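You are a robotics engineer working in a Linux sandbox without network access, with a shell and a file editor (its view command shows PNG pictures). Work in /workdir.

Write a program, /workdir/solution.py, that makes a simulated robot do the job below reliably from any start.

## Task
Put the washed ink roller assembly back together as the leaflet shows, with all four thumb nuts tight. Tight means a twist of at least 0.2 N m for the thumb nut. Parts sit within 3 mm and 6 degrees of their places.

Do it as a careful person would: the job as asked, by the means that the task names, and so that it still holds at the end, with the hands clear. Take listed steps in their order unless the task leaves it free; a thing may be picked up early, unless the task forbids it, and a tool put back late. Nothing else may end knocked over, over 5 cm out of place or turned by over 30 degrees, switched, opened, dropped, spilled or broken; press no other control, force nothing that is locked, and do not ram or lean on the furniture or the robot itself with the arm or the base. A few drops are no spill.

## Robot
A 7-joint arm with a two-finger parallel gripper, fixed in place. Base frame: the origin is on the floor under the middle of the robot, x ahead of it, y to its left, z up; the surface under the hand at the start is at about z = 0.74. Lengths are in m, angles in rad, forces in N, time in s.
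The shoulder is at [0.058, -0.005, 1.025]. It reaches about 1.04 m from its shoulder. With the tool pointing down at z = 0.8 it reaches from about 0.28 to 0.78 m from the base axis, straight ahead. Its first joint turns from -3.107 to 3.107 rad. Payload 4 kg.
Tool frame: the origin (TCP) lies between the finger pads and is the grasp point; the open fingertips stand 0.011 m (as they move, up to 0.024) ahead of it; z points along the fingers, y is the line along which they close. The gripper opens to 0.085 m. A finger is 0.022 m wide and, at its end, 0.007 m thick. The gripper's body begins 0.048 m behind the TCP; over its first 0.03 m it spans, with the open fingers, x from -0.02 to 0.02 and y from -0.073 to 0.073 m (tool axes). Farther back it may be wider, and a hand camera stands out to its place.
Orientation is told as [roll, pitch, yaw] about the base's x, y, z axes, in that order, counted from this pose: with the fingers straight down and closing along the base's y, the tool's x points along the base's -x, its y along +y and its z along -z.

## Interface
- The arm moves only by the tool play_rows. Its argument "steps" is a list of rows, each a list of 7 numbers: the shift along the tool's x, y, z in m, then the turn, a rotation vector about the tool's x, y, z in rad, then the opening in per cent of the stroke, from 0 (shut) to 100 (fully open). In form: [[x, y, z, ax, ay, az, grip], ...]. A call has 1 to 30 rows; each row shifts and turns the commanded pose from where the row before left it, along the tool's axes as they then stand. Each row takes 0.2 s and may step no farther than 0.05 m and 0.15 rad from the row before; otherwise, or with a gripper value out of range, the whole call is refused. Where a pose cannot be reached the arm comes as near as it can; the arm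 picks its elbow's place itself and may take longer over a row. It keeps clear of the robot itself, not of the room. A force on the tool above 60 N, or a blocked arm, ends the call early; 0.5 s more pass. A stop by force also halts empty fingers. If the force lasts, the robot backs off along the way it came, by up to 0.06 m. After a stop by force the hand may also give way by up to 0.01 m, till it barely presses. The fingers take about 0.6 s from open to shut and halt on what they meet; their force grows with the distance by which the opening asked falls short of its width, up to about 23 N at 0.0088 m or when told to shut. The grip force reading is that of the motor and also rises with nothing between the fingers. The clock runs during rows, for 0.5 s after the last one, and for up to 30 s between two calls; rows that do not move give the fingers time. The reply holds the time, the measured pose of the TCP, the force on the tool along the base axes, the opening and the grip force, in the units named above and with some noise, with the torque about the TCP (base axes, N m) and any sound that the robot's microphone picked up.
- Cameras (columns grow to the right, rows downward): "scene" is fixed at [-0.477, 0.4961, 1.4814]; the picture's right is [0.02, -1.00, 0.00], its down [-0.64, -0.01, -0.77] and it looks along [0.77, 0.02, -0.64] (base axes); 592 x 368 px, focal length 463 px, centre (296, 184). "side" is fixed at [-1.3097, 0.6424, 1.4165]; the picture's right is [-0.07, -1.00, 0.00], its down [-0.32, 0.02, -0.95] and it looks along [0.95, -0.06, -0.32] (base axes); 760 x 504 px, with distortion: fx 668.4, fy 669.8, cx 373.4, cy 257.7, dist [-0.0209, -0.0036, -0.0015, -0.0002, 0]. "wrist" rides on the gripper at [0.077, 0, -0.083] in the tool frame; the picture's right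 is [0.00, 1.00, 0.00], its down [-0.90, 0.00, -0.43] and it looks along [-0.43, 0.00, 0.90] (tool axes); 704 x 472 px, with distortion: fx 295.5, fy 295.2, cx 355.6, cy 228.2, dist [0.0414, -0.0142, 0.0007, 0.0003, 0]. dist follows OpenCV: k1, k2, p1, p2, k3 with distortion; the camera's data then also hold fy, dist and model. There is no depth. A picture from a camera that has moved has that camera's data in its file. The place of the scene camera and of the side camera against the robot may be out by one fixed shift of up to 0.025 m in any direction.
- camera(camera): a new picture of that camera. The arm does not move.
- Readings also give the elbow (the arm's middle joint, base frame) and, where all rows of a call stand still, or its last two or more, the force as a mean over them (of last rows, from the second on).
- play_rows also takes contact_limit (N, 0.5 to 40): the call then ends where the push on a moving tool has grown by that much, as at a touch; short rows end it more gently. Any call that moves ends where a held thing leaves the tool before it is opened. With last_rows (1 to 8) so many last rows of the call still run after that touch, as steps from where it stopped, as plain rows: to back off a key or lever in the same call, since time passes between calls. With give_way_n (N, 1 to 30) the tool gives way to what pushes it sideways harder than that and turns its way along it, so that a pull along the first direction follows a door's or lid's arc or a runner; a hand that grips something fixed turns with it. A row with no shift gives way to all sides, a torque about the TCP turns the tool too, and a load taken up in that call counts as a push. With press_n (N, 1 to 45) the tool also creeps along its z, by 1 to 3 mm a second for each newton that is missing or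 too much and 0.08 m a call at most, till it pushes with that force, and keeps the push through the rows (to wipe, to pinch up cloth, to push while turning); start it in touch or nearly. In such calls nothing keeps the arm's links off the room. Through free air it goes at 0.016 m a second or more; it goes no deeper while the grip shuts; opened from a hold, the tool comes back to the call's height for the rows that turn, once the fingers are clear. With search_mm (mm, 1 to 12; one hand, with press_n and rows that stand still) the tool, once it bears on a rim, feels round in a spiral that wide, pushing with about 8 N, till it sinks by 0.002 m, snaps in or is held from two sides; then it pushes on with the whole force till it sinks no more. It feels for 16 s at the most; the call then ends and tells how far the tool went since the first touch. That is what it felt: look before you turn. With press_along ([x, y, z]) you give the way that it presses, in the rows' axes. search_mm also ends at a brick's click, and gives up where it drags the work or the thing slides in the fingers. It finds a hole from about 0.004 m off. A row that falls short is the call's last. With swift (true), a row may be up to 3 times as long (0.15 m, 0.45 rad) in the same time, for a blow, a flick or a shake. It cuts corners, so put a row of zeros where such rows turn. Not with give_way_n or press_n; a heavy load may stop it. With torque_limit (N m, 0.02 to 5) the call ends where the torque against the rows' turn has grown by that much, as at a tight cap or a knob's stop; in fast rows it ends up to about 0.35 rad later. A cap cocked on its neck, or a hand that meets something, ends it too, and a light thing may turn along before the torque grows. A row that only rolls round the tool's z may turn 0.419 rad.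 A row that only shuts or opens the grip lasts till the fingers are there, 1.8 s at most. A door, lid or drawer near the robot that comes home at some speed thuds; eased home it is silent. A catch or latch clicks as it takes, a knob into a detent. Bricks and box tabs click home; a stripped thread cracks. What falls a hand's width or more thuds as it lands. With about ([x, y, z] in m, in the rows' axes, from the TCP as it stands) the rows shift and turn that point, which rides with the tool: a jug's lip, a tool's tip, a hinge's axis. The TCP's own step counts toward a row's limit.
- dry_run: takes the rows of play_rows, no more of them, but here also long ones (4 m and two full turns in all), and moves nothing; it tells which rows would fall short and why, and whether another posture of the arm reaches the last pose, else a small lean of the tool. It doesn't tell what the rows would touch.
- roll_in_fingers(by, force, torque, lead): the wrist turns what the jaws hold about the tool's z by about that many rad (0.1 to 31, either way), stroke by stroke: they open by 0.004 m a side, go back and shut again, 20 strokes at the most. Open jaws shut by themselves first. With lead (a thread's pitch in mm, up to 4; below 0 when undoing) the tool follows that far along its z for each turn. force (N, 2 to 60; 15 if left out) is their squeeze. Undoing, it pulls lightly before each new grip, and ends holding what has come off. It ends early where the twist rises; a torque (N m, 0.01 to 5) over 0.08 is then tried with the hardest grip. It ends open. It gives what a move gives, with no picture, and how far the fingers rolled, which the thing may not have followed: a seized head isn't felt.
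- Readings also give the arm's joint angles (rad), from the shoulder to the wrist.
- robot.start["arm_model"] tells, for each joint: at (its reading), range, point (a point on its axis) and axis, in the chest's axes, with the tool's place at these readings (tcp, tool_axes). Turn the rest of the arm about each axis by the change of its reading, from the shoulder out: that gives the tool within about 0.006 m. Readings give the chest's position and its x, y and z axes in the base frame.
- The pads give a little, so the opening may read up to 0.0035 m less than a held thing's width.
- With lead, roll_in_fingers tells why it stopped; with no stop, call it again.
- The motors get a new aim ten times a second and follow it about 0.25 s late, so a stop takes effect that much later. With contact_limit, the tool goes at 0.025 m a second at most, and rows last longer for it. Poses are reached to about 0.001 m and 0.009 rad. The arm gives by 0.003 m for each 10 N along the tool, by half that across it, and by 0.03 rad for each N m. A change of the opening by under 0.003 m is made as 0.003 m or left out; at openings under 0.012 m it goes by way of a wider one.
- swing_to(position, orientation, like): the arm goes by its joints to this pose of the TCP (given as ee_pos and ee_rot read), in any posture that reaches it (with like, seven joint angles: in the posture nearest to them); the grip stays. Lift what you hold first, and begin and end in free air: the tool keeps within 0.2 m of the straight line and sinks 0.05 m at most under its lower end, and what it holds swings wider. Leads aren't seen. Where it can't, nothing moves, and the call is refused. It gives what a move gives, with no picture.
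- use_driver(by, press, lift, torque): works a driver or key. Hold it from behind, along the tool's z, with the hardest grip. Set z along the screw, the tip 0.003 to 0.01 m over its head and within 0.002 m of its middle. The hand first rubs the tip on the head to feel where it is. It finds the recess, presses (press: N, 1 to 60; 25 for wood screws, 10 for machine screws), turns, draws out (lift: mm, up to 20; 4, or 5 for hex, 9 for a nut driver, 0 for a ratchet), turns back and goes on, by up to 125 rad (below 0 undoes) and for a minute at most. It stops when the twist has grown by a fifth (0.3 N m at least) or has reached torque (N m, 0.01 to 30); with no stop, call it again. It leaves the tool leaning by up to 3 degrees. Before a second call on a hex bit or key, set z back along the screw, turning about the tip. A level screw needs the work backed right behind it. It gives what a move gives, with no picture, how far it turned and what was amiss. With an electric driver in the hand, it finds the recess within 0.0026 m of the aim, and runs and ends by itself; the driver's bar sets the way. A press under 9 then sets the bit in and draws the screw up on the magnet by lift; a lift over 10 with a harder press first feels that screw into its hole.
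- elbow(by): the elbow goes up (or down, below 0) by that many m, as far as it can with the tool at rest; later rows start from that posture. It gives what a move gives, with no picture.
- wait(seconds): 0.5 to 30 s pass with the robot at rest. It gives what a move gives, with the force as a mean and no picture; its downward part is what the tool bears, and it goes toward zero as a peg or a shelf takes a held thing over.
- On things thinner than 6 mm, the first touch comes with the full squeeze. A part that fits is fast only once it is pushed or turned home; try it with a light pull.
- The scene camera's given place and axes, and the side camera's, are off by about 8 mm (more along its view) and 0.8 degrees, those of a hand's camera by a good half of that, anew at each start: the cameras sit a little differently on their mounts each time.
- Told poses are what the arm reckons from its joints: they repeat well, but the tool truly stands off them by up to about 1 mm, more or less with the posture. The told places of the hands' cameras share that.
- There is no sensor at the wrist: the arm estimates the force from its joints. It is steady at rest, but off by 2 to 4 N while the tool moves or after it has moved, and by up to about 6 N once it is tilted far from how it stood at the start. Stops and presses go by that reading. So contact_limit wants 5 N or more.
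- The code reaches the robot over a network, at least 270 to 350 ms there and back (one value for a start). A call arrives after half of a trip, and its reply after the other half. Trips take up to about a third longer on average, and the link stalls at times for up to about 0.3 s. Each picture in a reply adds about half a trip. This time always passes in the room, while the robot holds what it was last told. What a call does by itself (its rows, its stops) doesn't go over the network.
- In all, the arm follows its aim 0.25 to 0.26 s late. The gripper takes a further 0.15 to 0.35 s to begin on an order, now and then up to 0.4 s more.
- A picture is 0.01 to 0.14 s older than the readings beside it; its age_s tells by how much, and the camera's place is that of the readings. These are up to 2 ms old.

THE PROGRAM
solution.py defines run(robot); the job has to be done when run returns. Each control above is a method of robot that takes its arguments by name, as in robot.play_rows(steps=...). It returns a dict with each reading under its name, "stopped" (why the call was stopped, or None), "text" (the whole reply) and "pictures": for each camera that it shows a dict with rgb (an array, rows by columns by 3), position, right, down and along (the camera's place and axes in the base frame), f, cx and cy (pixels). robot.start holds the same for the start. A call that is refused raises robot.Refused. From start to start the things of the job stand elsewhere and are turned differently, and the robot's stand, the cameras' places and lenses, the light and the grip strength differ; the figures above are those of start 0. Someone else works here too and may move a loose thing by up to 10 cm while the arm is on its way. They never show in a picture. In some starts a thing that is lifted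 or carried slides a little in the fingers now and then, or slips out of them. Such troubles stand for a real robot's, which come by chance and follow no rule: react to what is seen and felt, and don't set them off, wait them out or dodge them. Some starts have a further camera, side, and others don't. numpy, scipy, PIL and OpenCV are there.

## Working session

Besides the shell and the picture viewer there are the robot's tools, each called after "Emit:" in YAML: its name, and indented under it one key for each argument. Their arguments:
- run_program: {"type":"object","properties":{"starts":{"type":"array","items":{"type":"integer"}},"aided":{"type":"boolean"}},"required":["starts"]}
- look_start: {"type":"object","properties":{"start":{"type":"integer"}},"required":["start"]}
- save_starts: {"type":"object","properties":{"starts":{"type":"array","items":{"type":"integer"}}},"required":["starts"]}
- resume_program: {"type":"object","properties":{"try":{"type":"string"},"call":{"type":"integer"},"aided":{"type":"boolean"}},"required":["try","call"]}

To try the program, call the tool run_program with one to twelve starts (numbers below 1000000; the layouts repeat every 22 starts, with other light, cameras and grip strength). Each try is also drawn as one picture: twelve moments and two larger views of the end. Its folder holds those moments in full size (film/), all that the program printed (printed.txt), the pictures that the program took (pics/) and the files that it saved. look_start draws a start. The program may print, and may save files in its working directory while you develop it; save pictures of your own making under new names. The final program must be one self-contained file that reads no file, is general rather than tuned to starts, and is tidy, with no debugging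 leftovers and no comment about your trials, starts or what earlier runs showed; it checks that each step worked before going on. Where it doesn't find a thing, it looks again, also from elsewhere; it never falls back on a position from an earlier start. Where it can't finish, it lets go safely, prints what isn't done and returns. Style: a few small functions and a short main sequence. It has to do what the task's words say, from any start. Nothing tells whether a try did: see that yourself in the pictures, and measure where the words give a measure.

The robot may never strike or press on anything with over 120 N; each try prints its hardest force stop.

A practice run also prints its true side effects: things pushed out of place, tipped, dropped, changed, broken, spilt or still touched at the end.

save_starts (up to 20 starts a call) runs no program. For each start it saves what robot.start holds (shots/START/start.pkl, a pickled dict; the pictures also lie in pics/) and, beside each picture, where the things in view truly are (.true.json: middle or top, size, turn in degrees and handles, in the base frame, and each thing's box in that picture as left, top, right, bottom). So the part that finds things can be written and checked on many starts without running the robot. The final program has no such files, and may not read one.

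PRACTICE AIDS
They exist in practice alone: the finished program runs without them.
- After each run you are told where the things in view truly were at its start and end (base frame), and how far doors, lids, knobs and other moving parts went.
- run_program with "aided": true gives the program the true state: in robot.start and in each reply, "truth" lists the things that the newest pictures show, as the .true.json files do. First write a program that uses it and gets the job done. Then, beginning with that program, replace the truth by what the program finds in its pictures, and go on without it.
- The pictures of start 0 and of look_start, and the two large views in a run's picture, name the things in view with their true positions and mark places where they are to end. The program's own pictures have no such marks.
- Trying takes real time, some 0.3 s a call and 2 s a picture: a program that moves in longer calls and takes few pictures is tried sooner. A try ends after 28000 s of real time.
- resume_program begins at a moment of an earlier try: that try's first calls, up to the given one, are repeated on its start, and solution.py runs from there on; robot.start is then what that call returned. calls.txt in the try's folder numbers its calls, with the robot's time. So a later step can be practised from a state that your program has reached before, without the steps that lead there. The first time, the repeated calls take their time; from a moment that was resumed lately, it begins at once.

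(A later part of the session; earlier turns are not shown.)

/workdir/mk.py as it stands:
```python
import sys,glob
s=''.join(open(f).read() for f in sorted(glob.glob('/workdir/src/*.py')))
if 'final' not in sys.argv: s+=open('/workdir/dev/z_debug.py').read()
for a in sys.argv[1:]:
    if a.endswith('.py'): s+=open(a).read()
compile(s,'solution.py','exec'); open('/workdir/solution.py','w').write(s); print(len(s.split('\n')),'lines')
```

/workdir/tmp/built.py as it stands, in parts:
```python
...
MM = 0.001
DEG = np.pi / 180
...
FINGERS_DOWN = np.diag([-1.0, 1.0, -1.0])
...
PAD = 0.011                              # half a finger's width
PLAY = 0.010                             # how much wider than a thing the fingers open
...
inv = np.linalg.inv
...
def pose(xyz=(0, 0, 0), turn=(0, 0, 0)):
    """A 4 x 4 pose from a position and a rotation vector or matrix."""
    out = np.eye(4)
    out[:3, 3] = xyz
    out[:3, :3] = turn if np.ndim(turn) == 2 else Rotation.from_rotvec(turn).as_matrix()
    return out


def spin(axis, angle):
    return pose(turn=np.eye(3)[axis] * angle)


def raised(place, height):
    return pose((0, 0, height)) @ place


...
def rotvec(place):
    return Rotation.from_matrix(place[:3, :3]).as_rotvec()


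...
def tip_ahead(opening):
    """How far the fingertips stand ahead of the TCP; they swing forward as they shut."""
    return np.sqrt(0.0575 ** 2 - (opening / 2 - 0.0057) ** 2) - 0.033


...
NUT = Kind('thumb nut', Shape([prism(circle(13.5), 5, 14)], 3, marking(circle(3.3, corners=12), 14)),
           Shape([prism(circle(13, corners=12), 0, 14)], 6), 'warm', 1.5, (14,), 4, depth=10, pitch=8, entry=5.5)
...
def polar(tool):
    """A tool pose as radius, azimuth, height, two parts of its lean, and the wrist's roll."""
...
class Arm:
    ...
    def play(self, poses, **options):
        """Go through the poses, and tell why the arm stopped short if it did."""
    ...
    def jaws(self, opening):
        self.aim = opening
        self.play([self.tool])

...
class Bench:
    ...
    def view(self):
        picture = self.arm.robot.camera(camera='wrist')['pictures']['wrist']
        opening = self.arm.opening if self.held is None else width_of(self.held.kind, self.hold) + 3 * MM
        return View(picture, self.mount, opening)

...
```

```bash
cd /workdir && ls runs && cat runs/012_start57/printed.txt && cat runs/012_start57/trace.txt | cut -c1-260
```

```text
003_start0
004_start0
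005_start0
006_start13
006_start17
006_start2
006_start20
007_start13
007_start2
007_start20
007_start6
008_start25
008_start6
009_start44
009_start57
009_start64
010_start44
010_start50
010_start57
010_start64
011_start26
011_start33
011_start44
011_start50
011_start57
011_start64
012_start57
stroke 0 1.40 total 1.4 M 0.0 0.03 F [-2.3 -0.1 -2.2] 
stroke 1 1.41 total 2.8 M -0.01 0.0 F [-2.7 -2.7 -1.9] 
stroke 2 1.40 total 4.2 M -0.04 -0.09 F [-3.1 -0.2 -1. ] 
stroke 3 1.40 total 5.6 M 0.06 -0.05 F [ 0.3  0.2 -1.5] 
stroke 4 1.40 total 7.0 M 0.09 0.09 F [-0.3  0.2  0. ] 
stroke 5 1.40 total 8.4 M 0.02 -0.1 F [1.  0.5 0.2] 
stroke 6 0.20 total 8.6 M 0.03 0.05 F [1.2 1.1 1.4] stopped in row 5: the torque grew by the amount as
things 19 clock 570 cpu 1 rss 110
   # lean [ 1.84796931e-15 -2.00000000e+01  1.01119614e-14]
1 play_rows 3  t499 [0.4427 0.4515 0.8926] F [-0.7, 1.7, -1.2] Mz -0.13 op 35.6 q3,7 -0.11 -0.20 elb 1.31  
2 play_rows 10  t502 [0.4429 0.4443 0.8915] F [0.2, 1.6, -2.0] Mz 0.12 op 35.6 q3,7 -0.50 0.71 elb 1.35  
3 play_rows 3  t503 [0.4419 0.444  0.8609] F [-0.5, 0.1, -3.2] Mz 0.12 op 35.6 q3,7 -0.49 0.71 elb 1.34  
4 play_rows 13 {'torque_limit': 0.3} t508 [0.4349 0.4505 0.8614] F [-1.7, 0.1, -4.5] Mz 0.0 op 24.8 q3,7 0.41 -0.77 elb 1.34  
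5 play_rows 1  t510 [0.4349 0.4506 0.8623] F [0.6, 0.2, -2.3] Mz 0.03 op 36.0 q3,7 0.41 -0.77 elb 1.34  ['mean force: [0.16, -0.03, -2.79]']
6 play_rows 12  t513 [0.4421 0.4442 0.8619] F [-0.5, 1.0, -1.0] Mz 0.04 op 36.0 q3,7 -0.47 0.73 elb 1.34  
7 play_rows 13 {'torque_limit': 0.3} t517 [0.4346 0.4512 0.8616] F [-3.5, -3.5, -3.5] Mz -0.01 op 25.7 q3,7 0.41 -0.81 elb 1.34  
8 play_rows 1  t519 [0.4349 0.4516 0.8621] F [-0.8, -0.8, -1.6] Mz 0.0 op 35.6 q3,7 0.41 -0.80 elb 1.34  ['mean force: [-1.49, -1.75, -2.4]']
9 play_rows 12  t522 [0.4427 0.4437 0.8609] F [-0.4, 0.6, -1.4] Mz -0.01 op 35.6 q3,7 -0.50 0.72 elb 1.33  
10 play_rows 13 {'torque_limit': 0.3} t526 [0.4346 0.4509 0.8608] F [-2.8, -1.3, -3.2] Mz -0.04 op 25.7 q3,7 0.39 -0.81 elb 1.34  
11 play_rows 1  t528 [0.4342 0.4515 0.8616] F [0.3, -1.1, -2.2] Mz -0.09 op 36.3 q3,7 0.39 -0.81 elb 1.34  ['mean force: [-0.83, -0.17, -4.52]']
12 play_rows 12  t531 [0.4427 0.4446 0.8614] F [-2.0, 0.8, -2.9] Mz -0.05 op 36.3 q3,7 -0.47 0.73 elb 1.34  
13 play_rows 13 {'torque_limit': 0.3} t535 [0.4346 0.451  0.861 ] F [-0.6, 0.7, -3.2] Mz 0.06 op 24.1 q3,7 0.41 -0.79 elb 1.34  
14 play_rows 1  t536 [0.4347 0.4509 0.8611] F [-0.9, 0.5, -1.7] Mz -0.05 op 36.0 q3,7 0.41 -0.79 elb 1.34  ['mean force: [-0.72, 0.53, -2.32]']
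15 play_rows 12  t539 [0.4424 0.4439 0.8614] F [-1.1, 1.3, -2.3] Mz 0.03 op 36.0 q3,7 -0.49 0.72 elb 1.33  
16 play_rows 13 {'torque_limit': 0.3} t543 [0.4348 0.4508 0.8608] F [-0.3, -1.4, -3.4] Mz 0.09 op 25.1 q3,7 0.40 -0.80 elb 1.34  
17 play_rows 1  t545 [0.4348 0.4507 0.8609] F [0.0, -1.6, -3.4] Mz 0.09 op 36.0 q3,7 0.40 -0.80 elb 1.34  ['mean force: [-0.05, -1.49, -3.55]']
18 play_rows 12  t548 [0.4422 0.4448 0.8619] F [-0.7, -0.5, -1.7] Mz -0.02 op 36.0 q3,7 -0.47 0.74 elb 1.34  
19 play_rows 13 {'torque_limit': 0.3} t553 [0.435  0.4506 0.8608] F [1.4, 1.5, -0.7] Mz 0.02 op 25.7 q3,7 0.43 -0.78 elb 1.34  
20 play_rows 1  t555 [0.435  0.4506 0.8593] F [0.4, 1.0, -0.9] Mz -0.1 op 35.6 q3,7 0.43 -0.78 elb 1.34  ['mean force: [0.4, 0.55, -1.01]']
21 play_rows 12  t559 [0.4423 0.4454 0.8614] F [-0.2, -0.8, -0.9] Mz -0.06 op 35.6 q3,7 -0.47 0.74 elb 1.34  
22 play_rows 13 {'torque_limit': 0.3} t561 [0.4412 0.4452 0.8616] F [0.2, 0.2, -0.7] Mz 0.05 op 25.7 q3,7 -0.37 0.53 elb 1.35 stopped in row 5: the torque grew by the amount asked; the commanded pose is now the measured one 
23 wait 0 {'seconds': 0.5} t562 [0.4412 0.4452 0.8616] F [-0.4, -0.2, -0.9] Mz 0.04 op 25.7 q3,7 -0.37 0.53 elb 1.35  ['mean force: [-0.23, -0.11, -0.76]']
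   # after stop [0.1, -0.04, 0.04]
24 play_rows 5  t564 [0.4404 0.4454 0.8613] F [1.6, 3.7, 0.8] Mz 0.03 op 25.7 q3,7 -0.29 0.40 elb 1.35  
   # after more [0.14, 0.21, 0.03] 0.12137454565013253
25 play_rows 1  t566 [0.4399 0.4444 0.8599] F [-1.0, -0.9, -2.1] Mz 0.05 op 36.3 q3,7 -0.29 0.40 elb 1.35  ['mean force: [0.2, 1.07, -0.83]']
26 play_rows 3  t567 [0.4422 0.4438 0.8604] F [-1.2, 1.2, -2.0] Mz 0.01 op 36.3 q3,7 -0.47 0.73 elb 1.33  
27 play_rows 4  t570 [0.4424 0.4426 0.9093] F [-0.3, 0.1, -1.8] Mz 0.04 op 36.3 q3,7 -0.49 0.73 elb 1.35  
28 camera {'camera': 'wrist'}
```

```bash
cd /workdir && grep -n -A14 "== tighten" runs/011_start57/trace.txt | cut -c1-330 | head -80; cat t9.py t10.py t7.py
```

```text
375:   # == tighten thumb nut(0.4418 0.4510 0.8323 y40.4)
376-205 play_rows 1  t498 [0.4414 0.4514 0.8605] F [-0.7, 0.9, -2.3] Mz -0.09 op 35.6 q3,7 -0.10 -0.22 elb 1.31  
377-206 roll_in_fingers 0 {'by': 31, 'force': 15, 'torque': 0.35, 'lead': 1.0} t561 [0.4431 0.4523 0.8588] F [-0.5, 3.0, -2.2] Mz -0.01 op 38.3 q3,7 0.57 -2.82 elb 1.29  ['mean force: [-0.49, 3.09, -2.12]', 'fingers rolled: 15.533', 'strokes: 6']
378-207 roll_in_fingers 0 {'by': 31, 'force': 15, 'torque': 0.35, 'lead': 1.0} t634 [0.4434 0.4526 0.8567] F [-0.3, -0.3, -1.0] Mz -0.14 op 38.0 q3,7 0.57 -2.82 elb 1.29  ['mean force: [-0.29, -0.28, -0.99]', 'fingers rolled: 15.708', 'strokes: 6']
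379-208 roll_in_fingers 0 {'by': 31, 'force': 15, 'torque': 0.35, 'lead': 1.0} t690 [0.4428 0.4522 0.8564] F [-0.2, 2.1, -1.5] Mz -0.02 op 36.3 q3,7 -0.10 -0.44 elb 1.31 the twist at the wrist rose to the torque asked for ['mean force: [-0.14, 2.25, -1.54]', 'fingers rolled: 6.475', 'strokes: 6']
380-209 play_rows 1  t691 [0.4427 0.4522 0.8564] F [-0.2, 2.2, -1.6] Mz -0.03 op 36.3 q3,7 -0.10 -0.44 elb 1.31  ['mean force: [-0.19, 2.17, -1.53]']
381-210 play_rows 4  t693 [0.4422 0.4516 0.9065] F [0.5, 0.2, -1.6] Mz -0.03 op 36.3 q3,7 -0.10 -0.43 elb 1.32  
382-211 camera {'camera': 'wrist'}
383-   # frame (0.3522 0.4696 0.7393 y130.3) d(0.3 0.2 -0.0)mm (0.0 -0.0 -0.1)deg match 0.42 TRUE base[1.8 2.4 0.5] tool[ 2.7 -1.2 -0.5] tilt 0
384-   # checked thumb nut TRUE base[1.5 2.  0.7] tool[ 2.3 -1.1 -0.7] tilt 0
385-   # == fit_part thumb nut 
386-   # == pick thumb nut(0.0860 0.8060 0.7393 y-0.5) lean 20
387-212 play_rows 19  t698 [0.0861 0.7801 0.8301] F [-2.5, -0.4, -2.8] Mz 0.04 op 36.3 q3,7 -0.27 -0.10 elb 1.21  
388-213 camera {'camera': 'wrist'}
389-   # see thumb nut (0.0864 0.8054 0.7393 y-1.1) d(0.4 -0.6 -0.0)mm (-0.0 -0.0 -0.6)deg match 0.67
--
424:   # == tighten thumb nut(0.3568 0.3787 0.8323 y40.3)
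425-234 play_rows 1  t738 [0.3575 0.3789 0.8602] F [0.9, -0.5, 0.2] Mz -0.01 op 36.0 q3,7 -0.01 -0.21 elb 1.37  
426-235 roll_in_fingers 0 {'by': 31, 'force': 15, 'torque': 0.35, 'lead': 1.0} t801 [0.3577 0.3798 0.8581] F [-0.9, 1.2, -1.6] Mz -0.05 op 36.0 q3,7 0.99 -3.06 elb 1.32  ['mean force: [-1.0, 1.09, -1.65]', 'fingers rolled: 16.057', 'strokes: 6']
427-236 roll_in_fingers 0 {'by': 31, 'force': 15, 'torque': 0.35, 'lead': 1.0} t861 [0.358  0.3798 0.8575] F [-0.5, -0.5, -3.0] Mz -0.02 op 36.0 q3,7 0.99 -3.06 elb 1.32  ['mean force: [-0.35, -0.38, -2.99]', 'fingers rolled: 12.566', 'strokes: 5']
428-237 roll_in_fingers 0 {'by': 31, 'force': 15, 'torque': 0.35, 'lead': 1.0} t923 [0.3574 0.3794 0.8559] F [-1.8, 0.0, -2.5] Mz 0.02 op 37.0 q3,7 0.72 -3.03 elb 1.34  ['mean force: [-1.49, 0.28, -2.52]', 'fingers rolled: 12.392', 'strokes: 5']
429-238 roll_in_fingers 0 {'by': 31, 'force': 15, 'torque': 0.35, 'lead': 1.0} t992 [0.3579 0.3797 0.8558] F [-1.3, 2.4, -2.2] Mz -0.11 op 39.3 q3,7 0.00 -0.65 elb 1.37  ['mean force: [-1.34, 2.43, -2.24]', 'fingers rolled: 6.58', 'strokes: 7']
430-239 roll_in_fingers 0 {'by': 31, 'force': 15, 'torque': 0.35, 'lead': 1.0} t1004 [0.3583 0.3798 0.856 ] F [0.8, 1.6, -0.8] Mz 0.13 op 37.0 q3,7 0.04 -0.76 elb 1.37 the twist at the wrist rose to the torque asked for ['mean force: [0.49, 1.64, -0.86]', 'fingers rolled: 0.035', 'strokes: 2']
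431-240 play_rows 1  t1005 [0.3583 0.3798 0.856 ] F [0.7, 1.6, -0.8] Mz 0.13 op 37.0 q3,7 0.04 -0.76 elb 1.37  ['mean force: [0.75, 1.61, -0.81]']
432-241 play_rows 4  t1007 [0.3584 0.3802 0.9062] F [0.7, 1.6, 0.2] Mz 0.07 op 37.0 q3,7 0.04 -0.76 elb 1.39  
433-242 camera {'camera': 'wrist'}
434-   # frame (0.3525 0.4702 0.7393 y130.3) d(0.6 0.1 0.0)mm (0.0 0.0 0.1)deg match 0.57 TRUE base[1.5 1.8 0.5] tool[ 1.7 -1.6 -0.5] tilt 0
435-   # checked thumb nut TRUE base[1.6 1.9 0.7] tool[ 1.8 -1.7 -0.7] tilt 0
436-   # == fit_part thumb nut 
437-   # == pick thumb nut(0.7299 0.2621 0.7393 y0.6) lean 10
438-243 play_rows 16  t1012 [0.7178 0.2546 0.833 ] F [-1.0, 1.0, -1.6] Mz 0.1 op 36.3 q3,7 -0.07 0.16 elb 1.24  
--
482:   # == tighten thumb nut(0.3489 0.5602 0.8323 y70.5)
483-270 play_rows 1  t1066 [0.3498 0.5596 0.8602] F [-0.4, 0.3, -2.0] Mz 0.05 op 36.3 q3,7 -0.38 -0.04 elb 1.27  
484-271 roll_in_fingers 0 {'by': 31, 'force': 15, 'torque': 0.35, 'lead': 1.0} t1130 [0.35   0.562  0.8568] F [-0.6, -0.2, -1.9] Mz 0.2 op 38.3 q3,7 0.43 -2.81 elb 1.27  ['mean force: [-0.65, -0.1, -1.91]', 'fingers rolled: 15.708', 'strokes: 6']
485-272 roll_in_fingers 0 {'by': 31, 'force': 15, 'torque': 0.35, 'lead': 1.0} t1189 [0.35   0.5624 0.8548] F [1.4, 0.3, -3.0] Mz 0.08 op 38.0 q3,7 0.46 -2.80 elb 1.27  ['mean force: [1.47, 0.25, -3.03]', 'fingers rolled: 12.566', 'strokes: 5']
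486-273 roll_in_fingers 0 {'by': 31, 'force': 15, 'torque': 0.35, 'lead': 1.0} t1252 [0.3497 0.5617 0.8532] F [0.4, 0.6, -1.9] Mz -0.08 op 36.3 q3,7 -0.19 -0.21 elb 1.27 the twist at the wrist rose to the torque asked for ['mean force: [0.39, 0.54, -1.88]', 'fingers rolled: 9.652', 'strokes: 6']
487-274 play_rows 1  t1253 [0.3497 0.5617 0.8532] F [0.4, 0.7, -1.9] Mz -0.08 op 36.3 q3,7 -0.19 -0.21 elb 1.27  ['mean force: [0.41, 0.61, -1.91]']
488-275 play_rows 4  t1255 [0.3499 0.562  0.9034] F [-1.6, 0.8, -1.2] Mz 0.13 op 36.3 q3,7 -0.19 -0.20 elb 1.29  
489-276 camera {'camera': 'wrist'}
490-   # frame (0.3528 0.4693 0.7393 y130.4) d(0.4 -0.0 0.0)mm (0.0 0.0 -0.1)deg match 0.52 TRUE base[1.2 2.7 0.5] tool[ 2.9 -0.5 -0.5] tilt 0
491-   # checked thumb nut TRUE base[  94.3 -107.5    0.7] tool[-36.1 138.3  -1.2] tilt 0
492-   # == fit_part thumb nut 
493-   # == pick thumb nut(-0.0212 0.7307 0.7393 y-0.2) lean 10
494-277 play_rows 16  t1259 [-0.0212  0.7188  0.8335] F [-1.5, -0.3, 0.8] Mz 0.09 op 36.0 q3,7 -0.25 -0.25 elb 1.22  
495-278 camera {'camera': 'wrist'}
496-   # see thumb nut (-0.0205 0.7309 0.7393 y-1.1) d(0.7 0.2 -0.0)mm (0.0 -0.0 -0.8)deg match 0.69
--
531:   # == tighten thumb nut(0.2640 0.4879 0.8323 y70.3)
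532-299 play_rows 1  t1298 [0.2634 0.4874 0.8603] F [-0.2, -0.3, -2.0] Mz -0.03 op 36.0 q3,7 -0.21 -0.08 elb 1.34  
533-300 roll_in_fingers 0 {'by': 31, 'force': 15, 'torque': 0.35, 'lead': 1.0} t1361 [0.2648 0.4898 0.8588] F [-1.9, 2.2, -2.2] Mz -0.05 op 36.0 q3,7 0.64 -3.06 elb 1.32  ['mean force: [-1.86, 2.16, -2.16]', 'fingers rolled: 16.057', 'strokes: 6']
534-301 roll_in_fingers 0 {'by': 31, 'force': 15, 'torque': 0.35, 'lead': 1.0} t1433 [0.2643 0.489  0.8572] F [-1.2, 1.3, -0.9] Mz 0.01 op 36.0 q3,7 0.61 -3.07 elb 1.33  ['mean force: [-0.5, 2.14, -1.29]', 'fingers rolled: 15.708', 'strokes: 6']
535-302 roll_in_fingers 0 {'by': 31, 'force': 15, 'torque': 0.35, 'lead': 1.0} t1502 [0.2652 0.4896 0.8562] F [-0.1, 0.1, -2.4] Mz 0.07 op 36.3 q3,7 0.08 -1.37 elb 1.34  ['mean force: [-0.06, 0.05, -2.45]', 'fingers rolled: 10.402', 'strokes: 6']
536-303 roll_in_fingers 0 {'by': 31, 'force': 15, 'torque': 0.35, 'lead': 1.0} t1576 [0.2651 0.4905 0.8557] F [-1.4, 1.3, -1.2] Mz -0.02 op 38.3 q3,7 -0.19 -0.48 elb 1.34  ['mean force: [-1.31, 1.39, -1.4]', 'fingers rolled: 8.325', 'strokes: 9']
537-304 roll_in_fingers 0 {'by': 31, 'force': 15, 'torque': 0.35, 'lead': 1.0} t1635 [0.2651 0.4899 0.8546] F [1.0, -1.1, -2.3] Mz 0.01 op 37.3 q3,7 -0.17 -0.53 elb 1.34  ['mean force: [1.02, -1.01, -2.28]', 'fingers rolled: 6.231', 'strokes: 7']
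538-305 roll_in_fingers 0 {'by': 31, 'force': 15, 'torque': 0.35, 'lead': 1.0} t1673 [0.2653 0.4896 0.8549] F [-0.7, 1.5, -2.8] Mz -0.04 op 36.3 q3,7 -0.12 -0.59 elb 1.34 the twist at the wrist rose to the torque asked for ['mean force: [-1.09, 1.61, -2.66]', 'fingers rolled: 3.944', 'strokes: 5']
539-306 play_rows 1  t1674 [0.2653 0.4896 0.8549] F [-0.7, 1.5, -2.7] Mz -0.04 op 36.3 q3,7 -0.12 -0.59 elb 1.34  ['mean force: [-0.74, 1.5, -2.74]']
540-307 play_rows 4  t1676 [0.2643 0.4902 0.9052] F [0.7, 1.1, -1.4] Mz -0.01 op 36.3 q3,7 -0.13 -0.59 elb 1.35  
541-308 camera {'camera': 'wrist'}
542-   # frame (0.3528 0.4701 0.7393 y130.4) d(1.0 -0.2 0.0)mm (0.0 0.0 0.1)deg match 0.52 TRUE base[1.2 1.9 0.5] tool[ 2.1 -0.8 -0.6] tilt 0
543-   # checked thumb nut TRUE base[1.5 2.4 0.7] tool[ 2.6 -1.  -0.8] tilt 0
544-309 play_rows 18  t1681 [0.2336 0.4155 1.0503] F [0.2, 0.5, -2.6] Mz 0.02 op 36.3 q3,7 -0.70 1.33 elb 1.41  
from t7 import *
def pairs(run):
    R=rec(run); out=[]; g=None
    for e in R['events']:
        if e[0]=='gripped': g=e
        if e[0]=='held' and g is not None: out.append((K[e[2]],g[1],e[1],g[3])); g=None
    V=views(run,only={n for o in out for n in o[1:3]}); res=[]
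    for k,a,b,h in out:
        for n in (a,b): V[n].fingers=S.hand_shape(round(S.width_of(k,h)*1000)+3)
        if not R.get('fixed'):
            h=h.copy(); h[0,3]+=(mount_of(run).shift[:3,3]*(1,1,0))@V[a].tool[:3,0]
        tr=[]
        for n in (a,b):
            T=V[n].tool; x=min([x for x in V[n].truth or [] if x['name']==k.name],key=lambda x:np.linalg.norm(x['centre']-T[:3,3]),default=None)
            tr.append(S.apply(S.inv(T),np.array(x['centre']))*1000 if x else np.full(3,np.nan))
        res.append((k,V[a],V[b],h,tr[1]-tr[0],a))
    return res
if __name__=='__main__':
    ims=[]
    for s in (26,57,44):
        for k,a,b,h,tr,n in pairs(f'011_start{s}'):
            if k is S.NUT and abs(tr).max()<20: ims+=[two(a,k,h,None,4,(305,205,405,305)),two(b,k,h,None,4,(305,205,405,305))]
    montage(ims[:16],'tmp/a.png',4,0.8)
from t9 import *
import itertools
MM=.001
def rf(kind,hold,view,slack):
    # slack in tool frame: x,y,z,turn about y
    return None
def fit_tool(kind,hold,v,slack,reaches=(6,4,3,2,1.5)):
    R=np.abs(hold[:3,:3].T)>0.7
    p=S.fit(kind.shape,v.tool@hold,[v],np.r_[R@slack[:3],R@slack[3:]],(),reaches)
    return S.match(kind,p,[v]),S.inv(v.tool)@p
for s in (26,50,57,44):
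    for k,a,b,h,tr,n in pairs(f'011_start{s}'):
        if abs(tr).max()>20: continue
        if k is S.NUT: b.fingers=S.hand_shape(23)
        A=S.best(fit_tool(k,S.pose((0,0,z))@h,b,np.array([0,MM,3*MM,0,0,.005])) for z in (0,.004,.008))
        B=S.best(fit_tool(k,S.pose((x,0,z),(0,t,0))@h,b,np.array([3*MM,MM,3*MM,0,.1,.005])) for x,z,t in itertools.product((0,-.004,.004),(0,.004),(0,-.15,.15)))
        f=lambda o:'%.2f (%4.1f %4.1f %4.1f) %4.1f'%(o[0],*(o[1][:3,3]-h[:3,3]*(1,0,1))*1000,np.degrees(S.rotvec(o[1]@S.inv(h))[1]))
        print(s,k.name[:3],'true (%4.1f %4.1f)'%(tr[0],tr[2]),'A',f(A),'B',f(B),'%.2f'%(B[0]-A[0]))
from devlib import *
def heldviews(run):
    R=rec(run); ev=[e for e in R['events'] if e[0]=='held']; V=views(run,only={e[1] for e in ev})
    return [(e[1],K[e[2]],V[e[1]],e[3],e[4]) for e in ev]
def two(v,kind,a,b,s=4,box=(270,130,440,330)):
    im=cv2.resize(v.rgb[...,::-1],None,fx=s,fy=s,interpolation=cv2.INTER_CUBIC).copy()
    for P,c in ((a,(0,0,255)),(b,(255,0,0))):
        if P is None: continue
        P=v.tool@P; i=S.visible_edges(v,kind.shape,P,[])
        for p in (v.project(S.apply(P,kind.shape.points[i]))+.5)*s-.5: cv2.circle(im,(int(p[0]*8),int(p[1]*8)),10,c,-1,cv2.LINE_AA,3)
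    return im[box[1]*s:box[3]*s,box[0]*s:box[2]*s][::-1,::-1].copy()
if __name__=='__main__':
    H=heldviews('010_start44'); G=heldviews('010_start50')
    L=[H[1],H[2],H[4],H[6],G[1]]
    montage([two(v,k,a,None,4,(290,240,420,390)) for n,k,v,a,b in L]+[two(v,k,None,b,4,(290,240,420,390)) for n,k,v,a,b in L],'tmp/a.png',5,0.75)
```

```bash
cd /workdir && cat > dev/x_nut.py <<'EOF'
def go(bench):
    arm = bench.arm
    nut = [t for t in bench.things if t.kind is NUT and t.seat is not None][-1]
    LEAN, HALF = 20, 0.7
    az = polar(nut.pose)[1]
    def tool_at(yaw, sunk):
        turn = spin(2, az + yaw - np.pi) @ pose(turn=FINGERS_DOWN) @ spin(1, LEAN * DEG)
        low = pose(raised(nut.pose, 3 * MM + PAD * np.sin(LEAN * DEG) - sunk)[:3, 3])
        return low @ turn @ pose((0, 0, -tip_ahead(0.026)))
    arm.go(raised(arm.tool, 0.03)); arm.go(raised(tool_at(HALF, 0), 0.03)); arm.go(tool_at(HALF, 0), 0.01)
    turned = 0; stops = 0
    for k in range(40):
        sunk = lambda a: min((turned + a) / (2 * np.pi), 6) * MM
        way = [tool_at(HALF - a, sunk(a)) for a in np.linspace(0, 2 * HALF, 12)]
        arm.aim = 0
        stopped = arm.play([arm.tool] + way, torque_limit=0.35)
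        a = -rotvec(arm.tool @ inv(way[0]))[2]; turned += a
        m = arm.reading['moment']; f = arm.reading['wrist_force']; m2 = None
        if stopped:
            ms = []
            for b in (0.05, 0.1, 0.15):
                arm.play([tool_at(HALF - a - b, sunk(0))]); ms.append(arm.reading['moment'][2])
            m2 = ms
        gf = arm.reading['gripper_force']
        arm.jaws(0.026 + PLAY)
        print('%d %.2f %.1f' % (k, a, turned), 'M', m[2], m2, arm.reading['moment'][2], gf, 'S' if stopped else '')
        arm.play([tool_at(HALF - b, sunk(0)) for b in np.linspace(a, 0, int(a / 0.13) + 2)])
        stops = stops + 1 if stopped and a < 0.5 else 0
        if stops >= 4: break
    arm.go(raised(arm.tool, 0.05)); bench.view()
EOF
python mkres.py 011_start57 204 dev/x_nut.py
```

```text
1372 lines
event ('step', 204, 'tighten')
```

Emit:
resume_program:
  try: "011_start57"
  call: 204
  aided: true

```text
start 57: the program ran to its end; ended at 554 s after 24 calls; force stops 0; side effects: none; picture: runs/013_start57/film.png
truly, at the start (base frame, m): roller frame middle [0.354, 0.472, 0.789], turned -50.0 degrees; drip pan middle [0.303, 0.288, 0.748], turned 12.0 degrees; bronze bearing middle [0.474, 0.518, 0.758], turned 166.0 degrees; bronze bearing middle [0.237, 0.598, 0.758], turned -92.0 degrees; nylon bearing middle [0.35, 0.839, 0.758], turned -47.0 degrees; nylon bearing middle [0.167, 0.511, 0.758], turned -93.0 degrees; bronze bearing middle [0.103, 0.686, 0.758], turned -19.0 degrees; bronze bearing middle [0.277, 0.379, 0.758], turned 128.0 degrees; rubber roller middle [0.524, 0.26, 0.769], turned -59.0 degrees; copper roller middle [0.588, 0.299, 0.769], turned -59.0 degrees; rubber roller middle [0.46, 0.222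, 0.769], turned -59.0 degrees; keeper bar middle [0.127, 0.627, 0.745], turned 138.0 degrees; keeper bar middle [0.082, 0.517, 0.745], turned 51.0 degrees; thumb nut middle [-0.02, 0.733, 0.747], turned -160.0 degrees; thumb nut middle [0.087, 0.808, 0.747], turned 108.0 degrees; thumb nut middle [0.406, 0.143, 0.747], turned -109.0 degrees
truly, at the end (base frame, m): roller frame middle [0.354, 0.472, 0.789], turned -50.0 degrees; drip pan middle [0.353, 0.472, 0.762], turned 131.0 degrees; bronze bearing middle [0.379, 0.398, 0.799], turned -49.0 degrees; bronze bearing middle [0.329, 0.546, 0.799], turned -50.0 degrees; nylon bearing middle [0.307, 0.527, 0.799], turned -50.0 degrees; bronze bearing middle [0.285, 0.508, 0.799], turned -49.0 degrees; bronze bearing middle [0.422, 0.436, 0.799], turned 130.0 degrees; rubber roller middle [0.334, 0.451, 0.792], turned 131.0 degrees; copper roller middle [0.355, 0.472, 0.81], turned 130.0 degrees; rubber roller middle [0.376, 0.49, 0.792], turned 130.0 degrees; keeper bar middle [0.401, 0.417, 0.822], turned 130.0 degrees; keeper bar middle [0.307, 0.526, 0.822], turned -50.0 degrees; thumb nut middle [-0.02, 0.733, 0.747], turned -160.0 degrees; thumb nut middle [0.087, 0.808, 0.747], turned 108.0 degrees; thumb nut middle [0.443, 0.453, 0.839], turned -176.0 degrees; thumb nut middle [0.731, 0.264, 0.747], turned 144.0 degrees
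0 1.40 1.4 M 0.02 None 0.02 25.1 
1 1.40 2.8 M 0.06 None -0.02 24.5 
2 1.40 4.2 M 0.05 None 0.08 24.6 
3 1.40 5.6 M -0.08 None -0.04 25.1 
4 1.40 7.0 M 0.08 None 0.06 24.4 
5 0.18 7.2 M 0.0 [-0.01, -0.11, 0.09] -0.07 25.0 S
Traceback (most recent call last):
  File "solution.py", line 1323, in run
    _run(_Proxy(robot))
    ~~~~^^^^^^^^^^^^^^^
  File "solution.py", line 1340, in _resume
    go(b)
    ~~^^^
  File "solution.py", line 1368, in go
    arm.play([tool_at(HALF - b, sunk(0)) for b in np.linspace(a, 0, int(a / 0.13) + 2)])
    ~~~~~~~~^^^^^^^^^^^^^^^^^^^^^^^^^^^^^^^^^^^^^^^^^^^^^^^^^^^^^^^^^^^^^^^^^^^^^^^^^^^^
  File "solution.py", line 644, in play
    stopped = self.call('play_rows', steps=rows[first:first + 30], **options)
  File "solution.py", line 635, in call
    raise Trouble(f'{name} was refused: {refusal}') from None
<run_path>.Trouble: play_rows was refused: row 1 steps farther than a row can; nothing moved

things 19 clock 554 cpu 0 rss 86
```

```bash
cd /workdir && python - <<'EOF'
s=open('dev/x_nut.py').read()
s=s.replace("arm.play([tool_at(HALF - b, sunk(0)) for b in np.linspace(a, 0, int(a / 0.13) + 2)])","a += 0.15 * bool(stopped); arm.play([tool_at(HALF - b, sunk(0)) for b in np.linspace(a, 0, int(a / 0.12) + 2)])")
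s=s.replace("stopped and a < 0.5","stopped and a < 0.6")
open('dev/x_nut.py','w').write(s)
EOF
python mkres.py 011_start57 204 dev/x_nut.py
```

```text
1372 lines
event ('step', 204, 'tighten')
```

Emit:
resume_program:
  try: "011_start57"
  call: 204
  aided: true

```text
start 57: the program ran to its end; ended at 880 s after 143 calls; force stops 0; side effects: none; picture: runs/014_start57/film.png
truly, at the start (base frame, m): roller frame middle [0.354, 0.472, 0.789], turned -50.0 degrees; drip pan middle [0.303, 0.288, 0.748], turned 12.0 degrees; bronze bearing middle [0.474, 0.518, 0.758], turned 166.0 degrees; bronze bearing middle [0.237, 0.598, 0.758], turned -92.0 degrees; nylon bearing middle [0.35, 0.839, 0.758], turned -47.0 degrees; nylon bearing middle [0.167, 0.511, 0.758], turned -93.0 degrees; bronze bearing middle [0.103, 0.686, 0.758], turned -19.0 degrees; bronze bearing middle [0.277, 0.379, 0.758], turned 128.0 degrees; rubber roller middle [0.524, 0.26, 0.769], turned -59.0 degrees; copper roller middle [0.588, 0.299, 0.769], turned -59.0 degrees; rubber roller middle [0.46, 0.222, 0.769], turned -59.0 degrees; keeper bar middle [0.127, 0.627, 0.745], turned 138.0 degrees; keeper bar middle [0.082, 0.517, 0.745], turned 51.0 degrees; thumb nut middle [-0.02, 0.733, 0.747], turned -160.0 degrees; thumb nut middle [0.087, 0.808, 0.747], turned 108.0 degrees; thumb nut middle [0.406, 0.143, 0.747], turned -109.0 degrees
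truly, at the end (base frame, m): roller frame middle [0.354, 0.472, 0.789], turned -50.0 degrees; drip pan middle [0.353, 0.472, 0.762], turned 131.0 degrees; bronze bearing middle [0.379, 0.398, 0.799], turned -49.0 degrees; bronze bearing middle [0.329, 0.546, 0.799], turned -50.0 degrees; nylon bearing middle [0.307, 0.527, 0.799], turned -50.0 degrees; bronze bearing middle [0.285, 0.508, 0.799], turned -49.0 degrees; bronze bearing middle [0.422, 0.436, 0.799], turned 130.0 degrees; rubber roller middle [0.334, 0.451, 0.792], turned 131.0 degrees; copper roller middle [0.355, 0.472, 0.81], turned 130.0 degrees; rubber roller middle [0.376, 0.49, 0.792], turned 130.0 degrees; keeper bar middle [0.401, 0.417, 0.822], turned 130.0 degrees; keeper bar middle [0.307, 0.526, 0.822], turned -50.0 degrees; thumb nut middle [-0.02, 0.733, 0.747], turned -160.0 degrees; thumb nut middle [0.087, 0.808, 0.747], turned 108.0 degrees; thumb nut middle [0.443, 0.453, 0.834], turned -132.0 degrees; thumb nut middle [0.731, 0.264, 0.747], turned 144.0 degrees
0 1.40 1.4 M 0.02 None 0.02 25.1 
1 1.40 2.8 M 0.07 None 0.0 24.5 
2 1.40 4.2 M 0.04 None -0.1 24.6 
3 1.40 5.6 M -0.11 None -0.05 25.3 
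4 1.40 7.0 M 0.12 None 0.03 24.7 
5 1.40 8.4 M -0.08 None -0.09 24.7 
6 1.40 9.8 M -0.11 None 0.01 24.7 
7 1.39 11.2 M -0.05 None -0.09 25.1 
8 1.40 12.6 M 0.12 None 0.07 25.0 
9 1.40 14.0 M -0.02 None 0.08 25.0 
10 1.40 15.4 M -0.03 None 0.01 25.1 
11 1.39 16.8 M -0.09 [0.31, 0.06, 0.08] 0.08 25.4 S
12 1.40 18.2 M 0.22 None 0.19 24.5 
13 1.40 19.6 M -0.06 None -0.07 24.5 
14 1.40 21.0 M 0.0 None 0.04 24.4 
15 1.40 22.4 M -0.09 None 0.0 25.1 
16 1.40 23.8 M -0.04 None -0.04 25.0 
17 0.75 24.6 M -0.13 [0.04, -0.03, -0.05] -0.07 24.8 S
18 1.40 25.9 M -0.05 None -0.04 24.1 
19 1.40 27.4 M -0.08 None -0.01 24.8 
20 1.40 28.8 M 0.01 None 0.07 25.0 
21 1.40 30.2 M -0.05 None 0.07 24.8 
22 1.40 31.6 M 0.04 None 0.04 25.1 
23 0.40 31.9 M 0.07 [-0.04, 0.06, 0.02] 0.15 24.7 S
24 0.00 32.0 M 0.09 [0.0, 0.02, -0.01] 0.02 24.2 S
25 1.40 33.3 M -0.09 None -0.07 24.7 
26 1.40 34.7 M -0.02 None 0.04 25.0 
27 1.39 36.1 M 0.11 None -0.11 24.7 
28 1.40 37.5 M 0.06 None -0.03 25.0 
29 1.40 38.9 M -0.01 None -0.2 24.7 
30 0.31 39.2 M 0.3 [0.33, 0.36, 0.28] 0.11 25.0 S
31 1.40 40.6 M 0.2 None 0.02 25.0 
32 1.39 42.0 M 0.05 None -0.22 25.4 
33 1.39 43.4 M 0.14 None 0.0 25.0 
34 1.39 44.8 M 0.06 None -0.06 25.4 
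35 1.39 46.2 M 0.04 None -0.07 24.9 
36 0.38 46.6 M 0.23 [0.38, 0.28, 0.16] -0.05 25.4 S
37 1.40 48.0 M 0.3 None 0.0 24.9 
38 1.39 49.4 M 0.12 None -0.08 24.7 
39 1.38 50.8 M 0.17 None -0.08 24.3 
things 19 clock 879 cpu 1 rss 113
```

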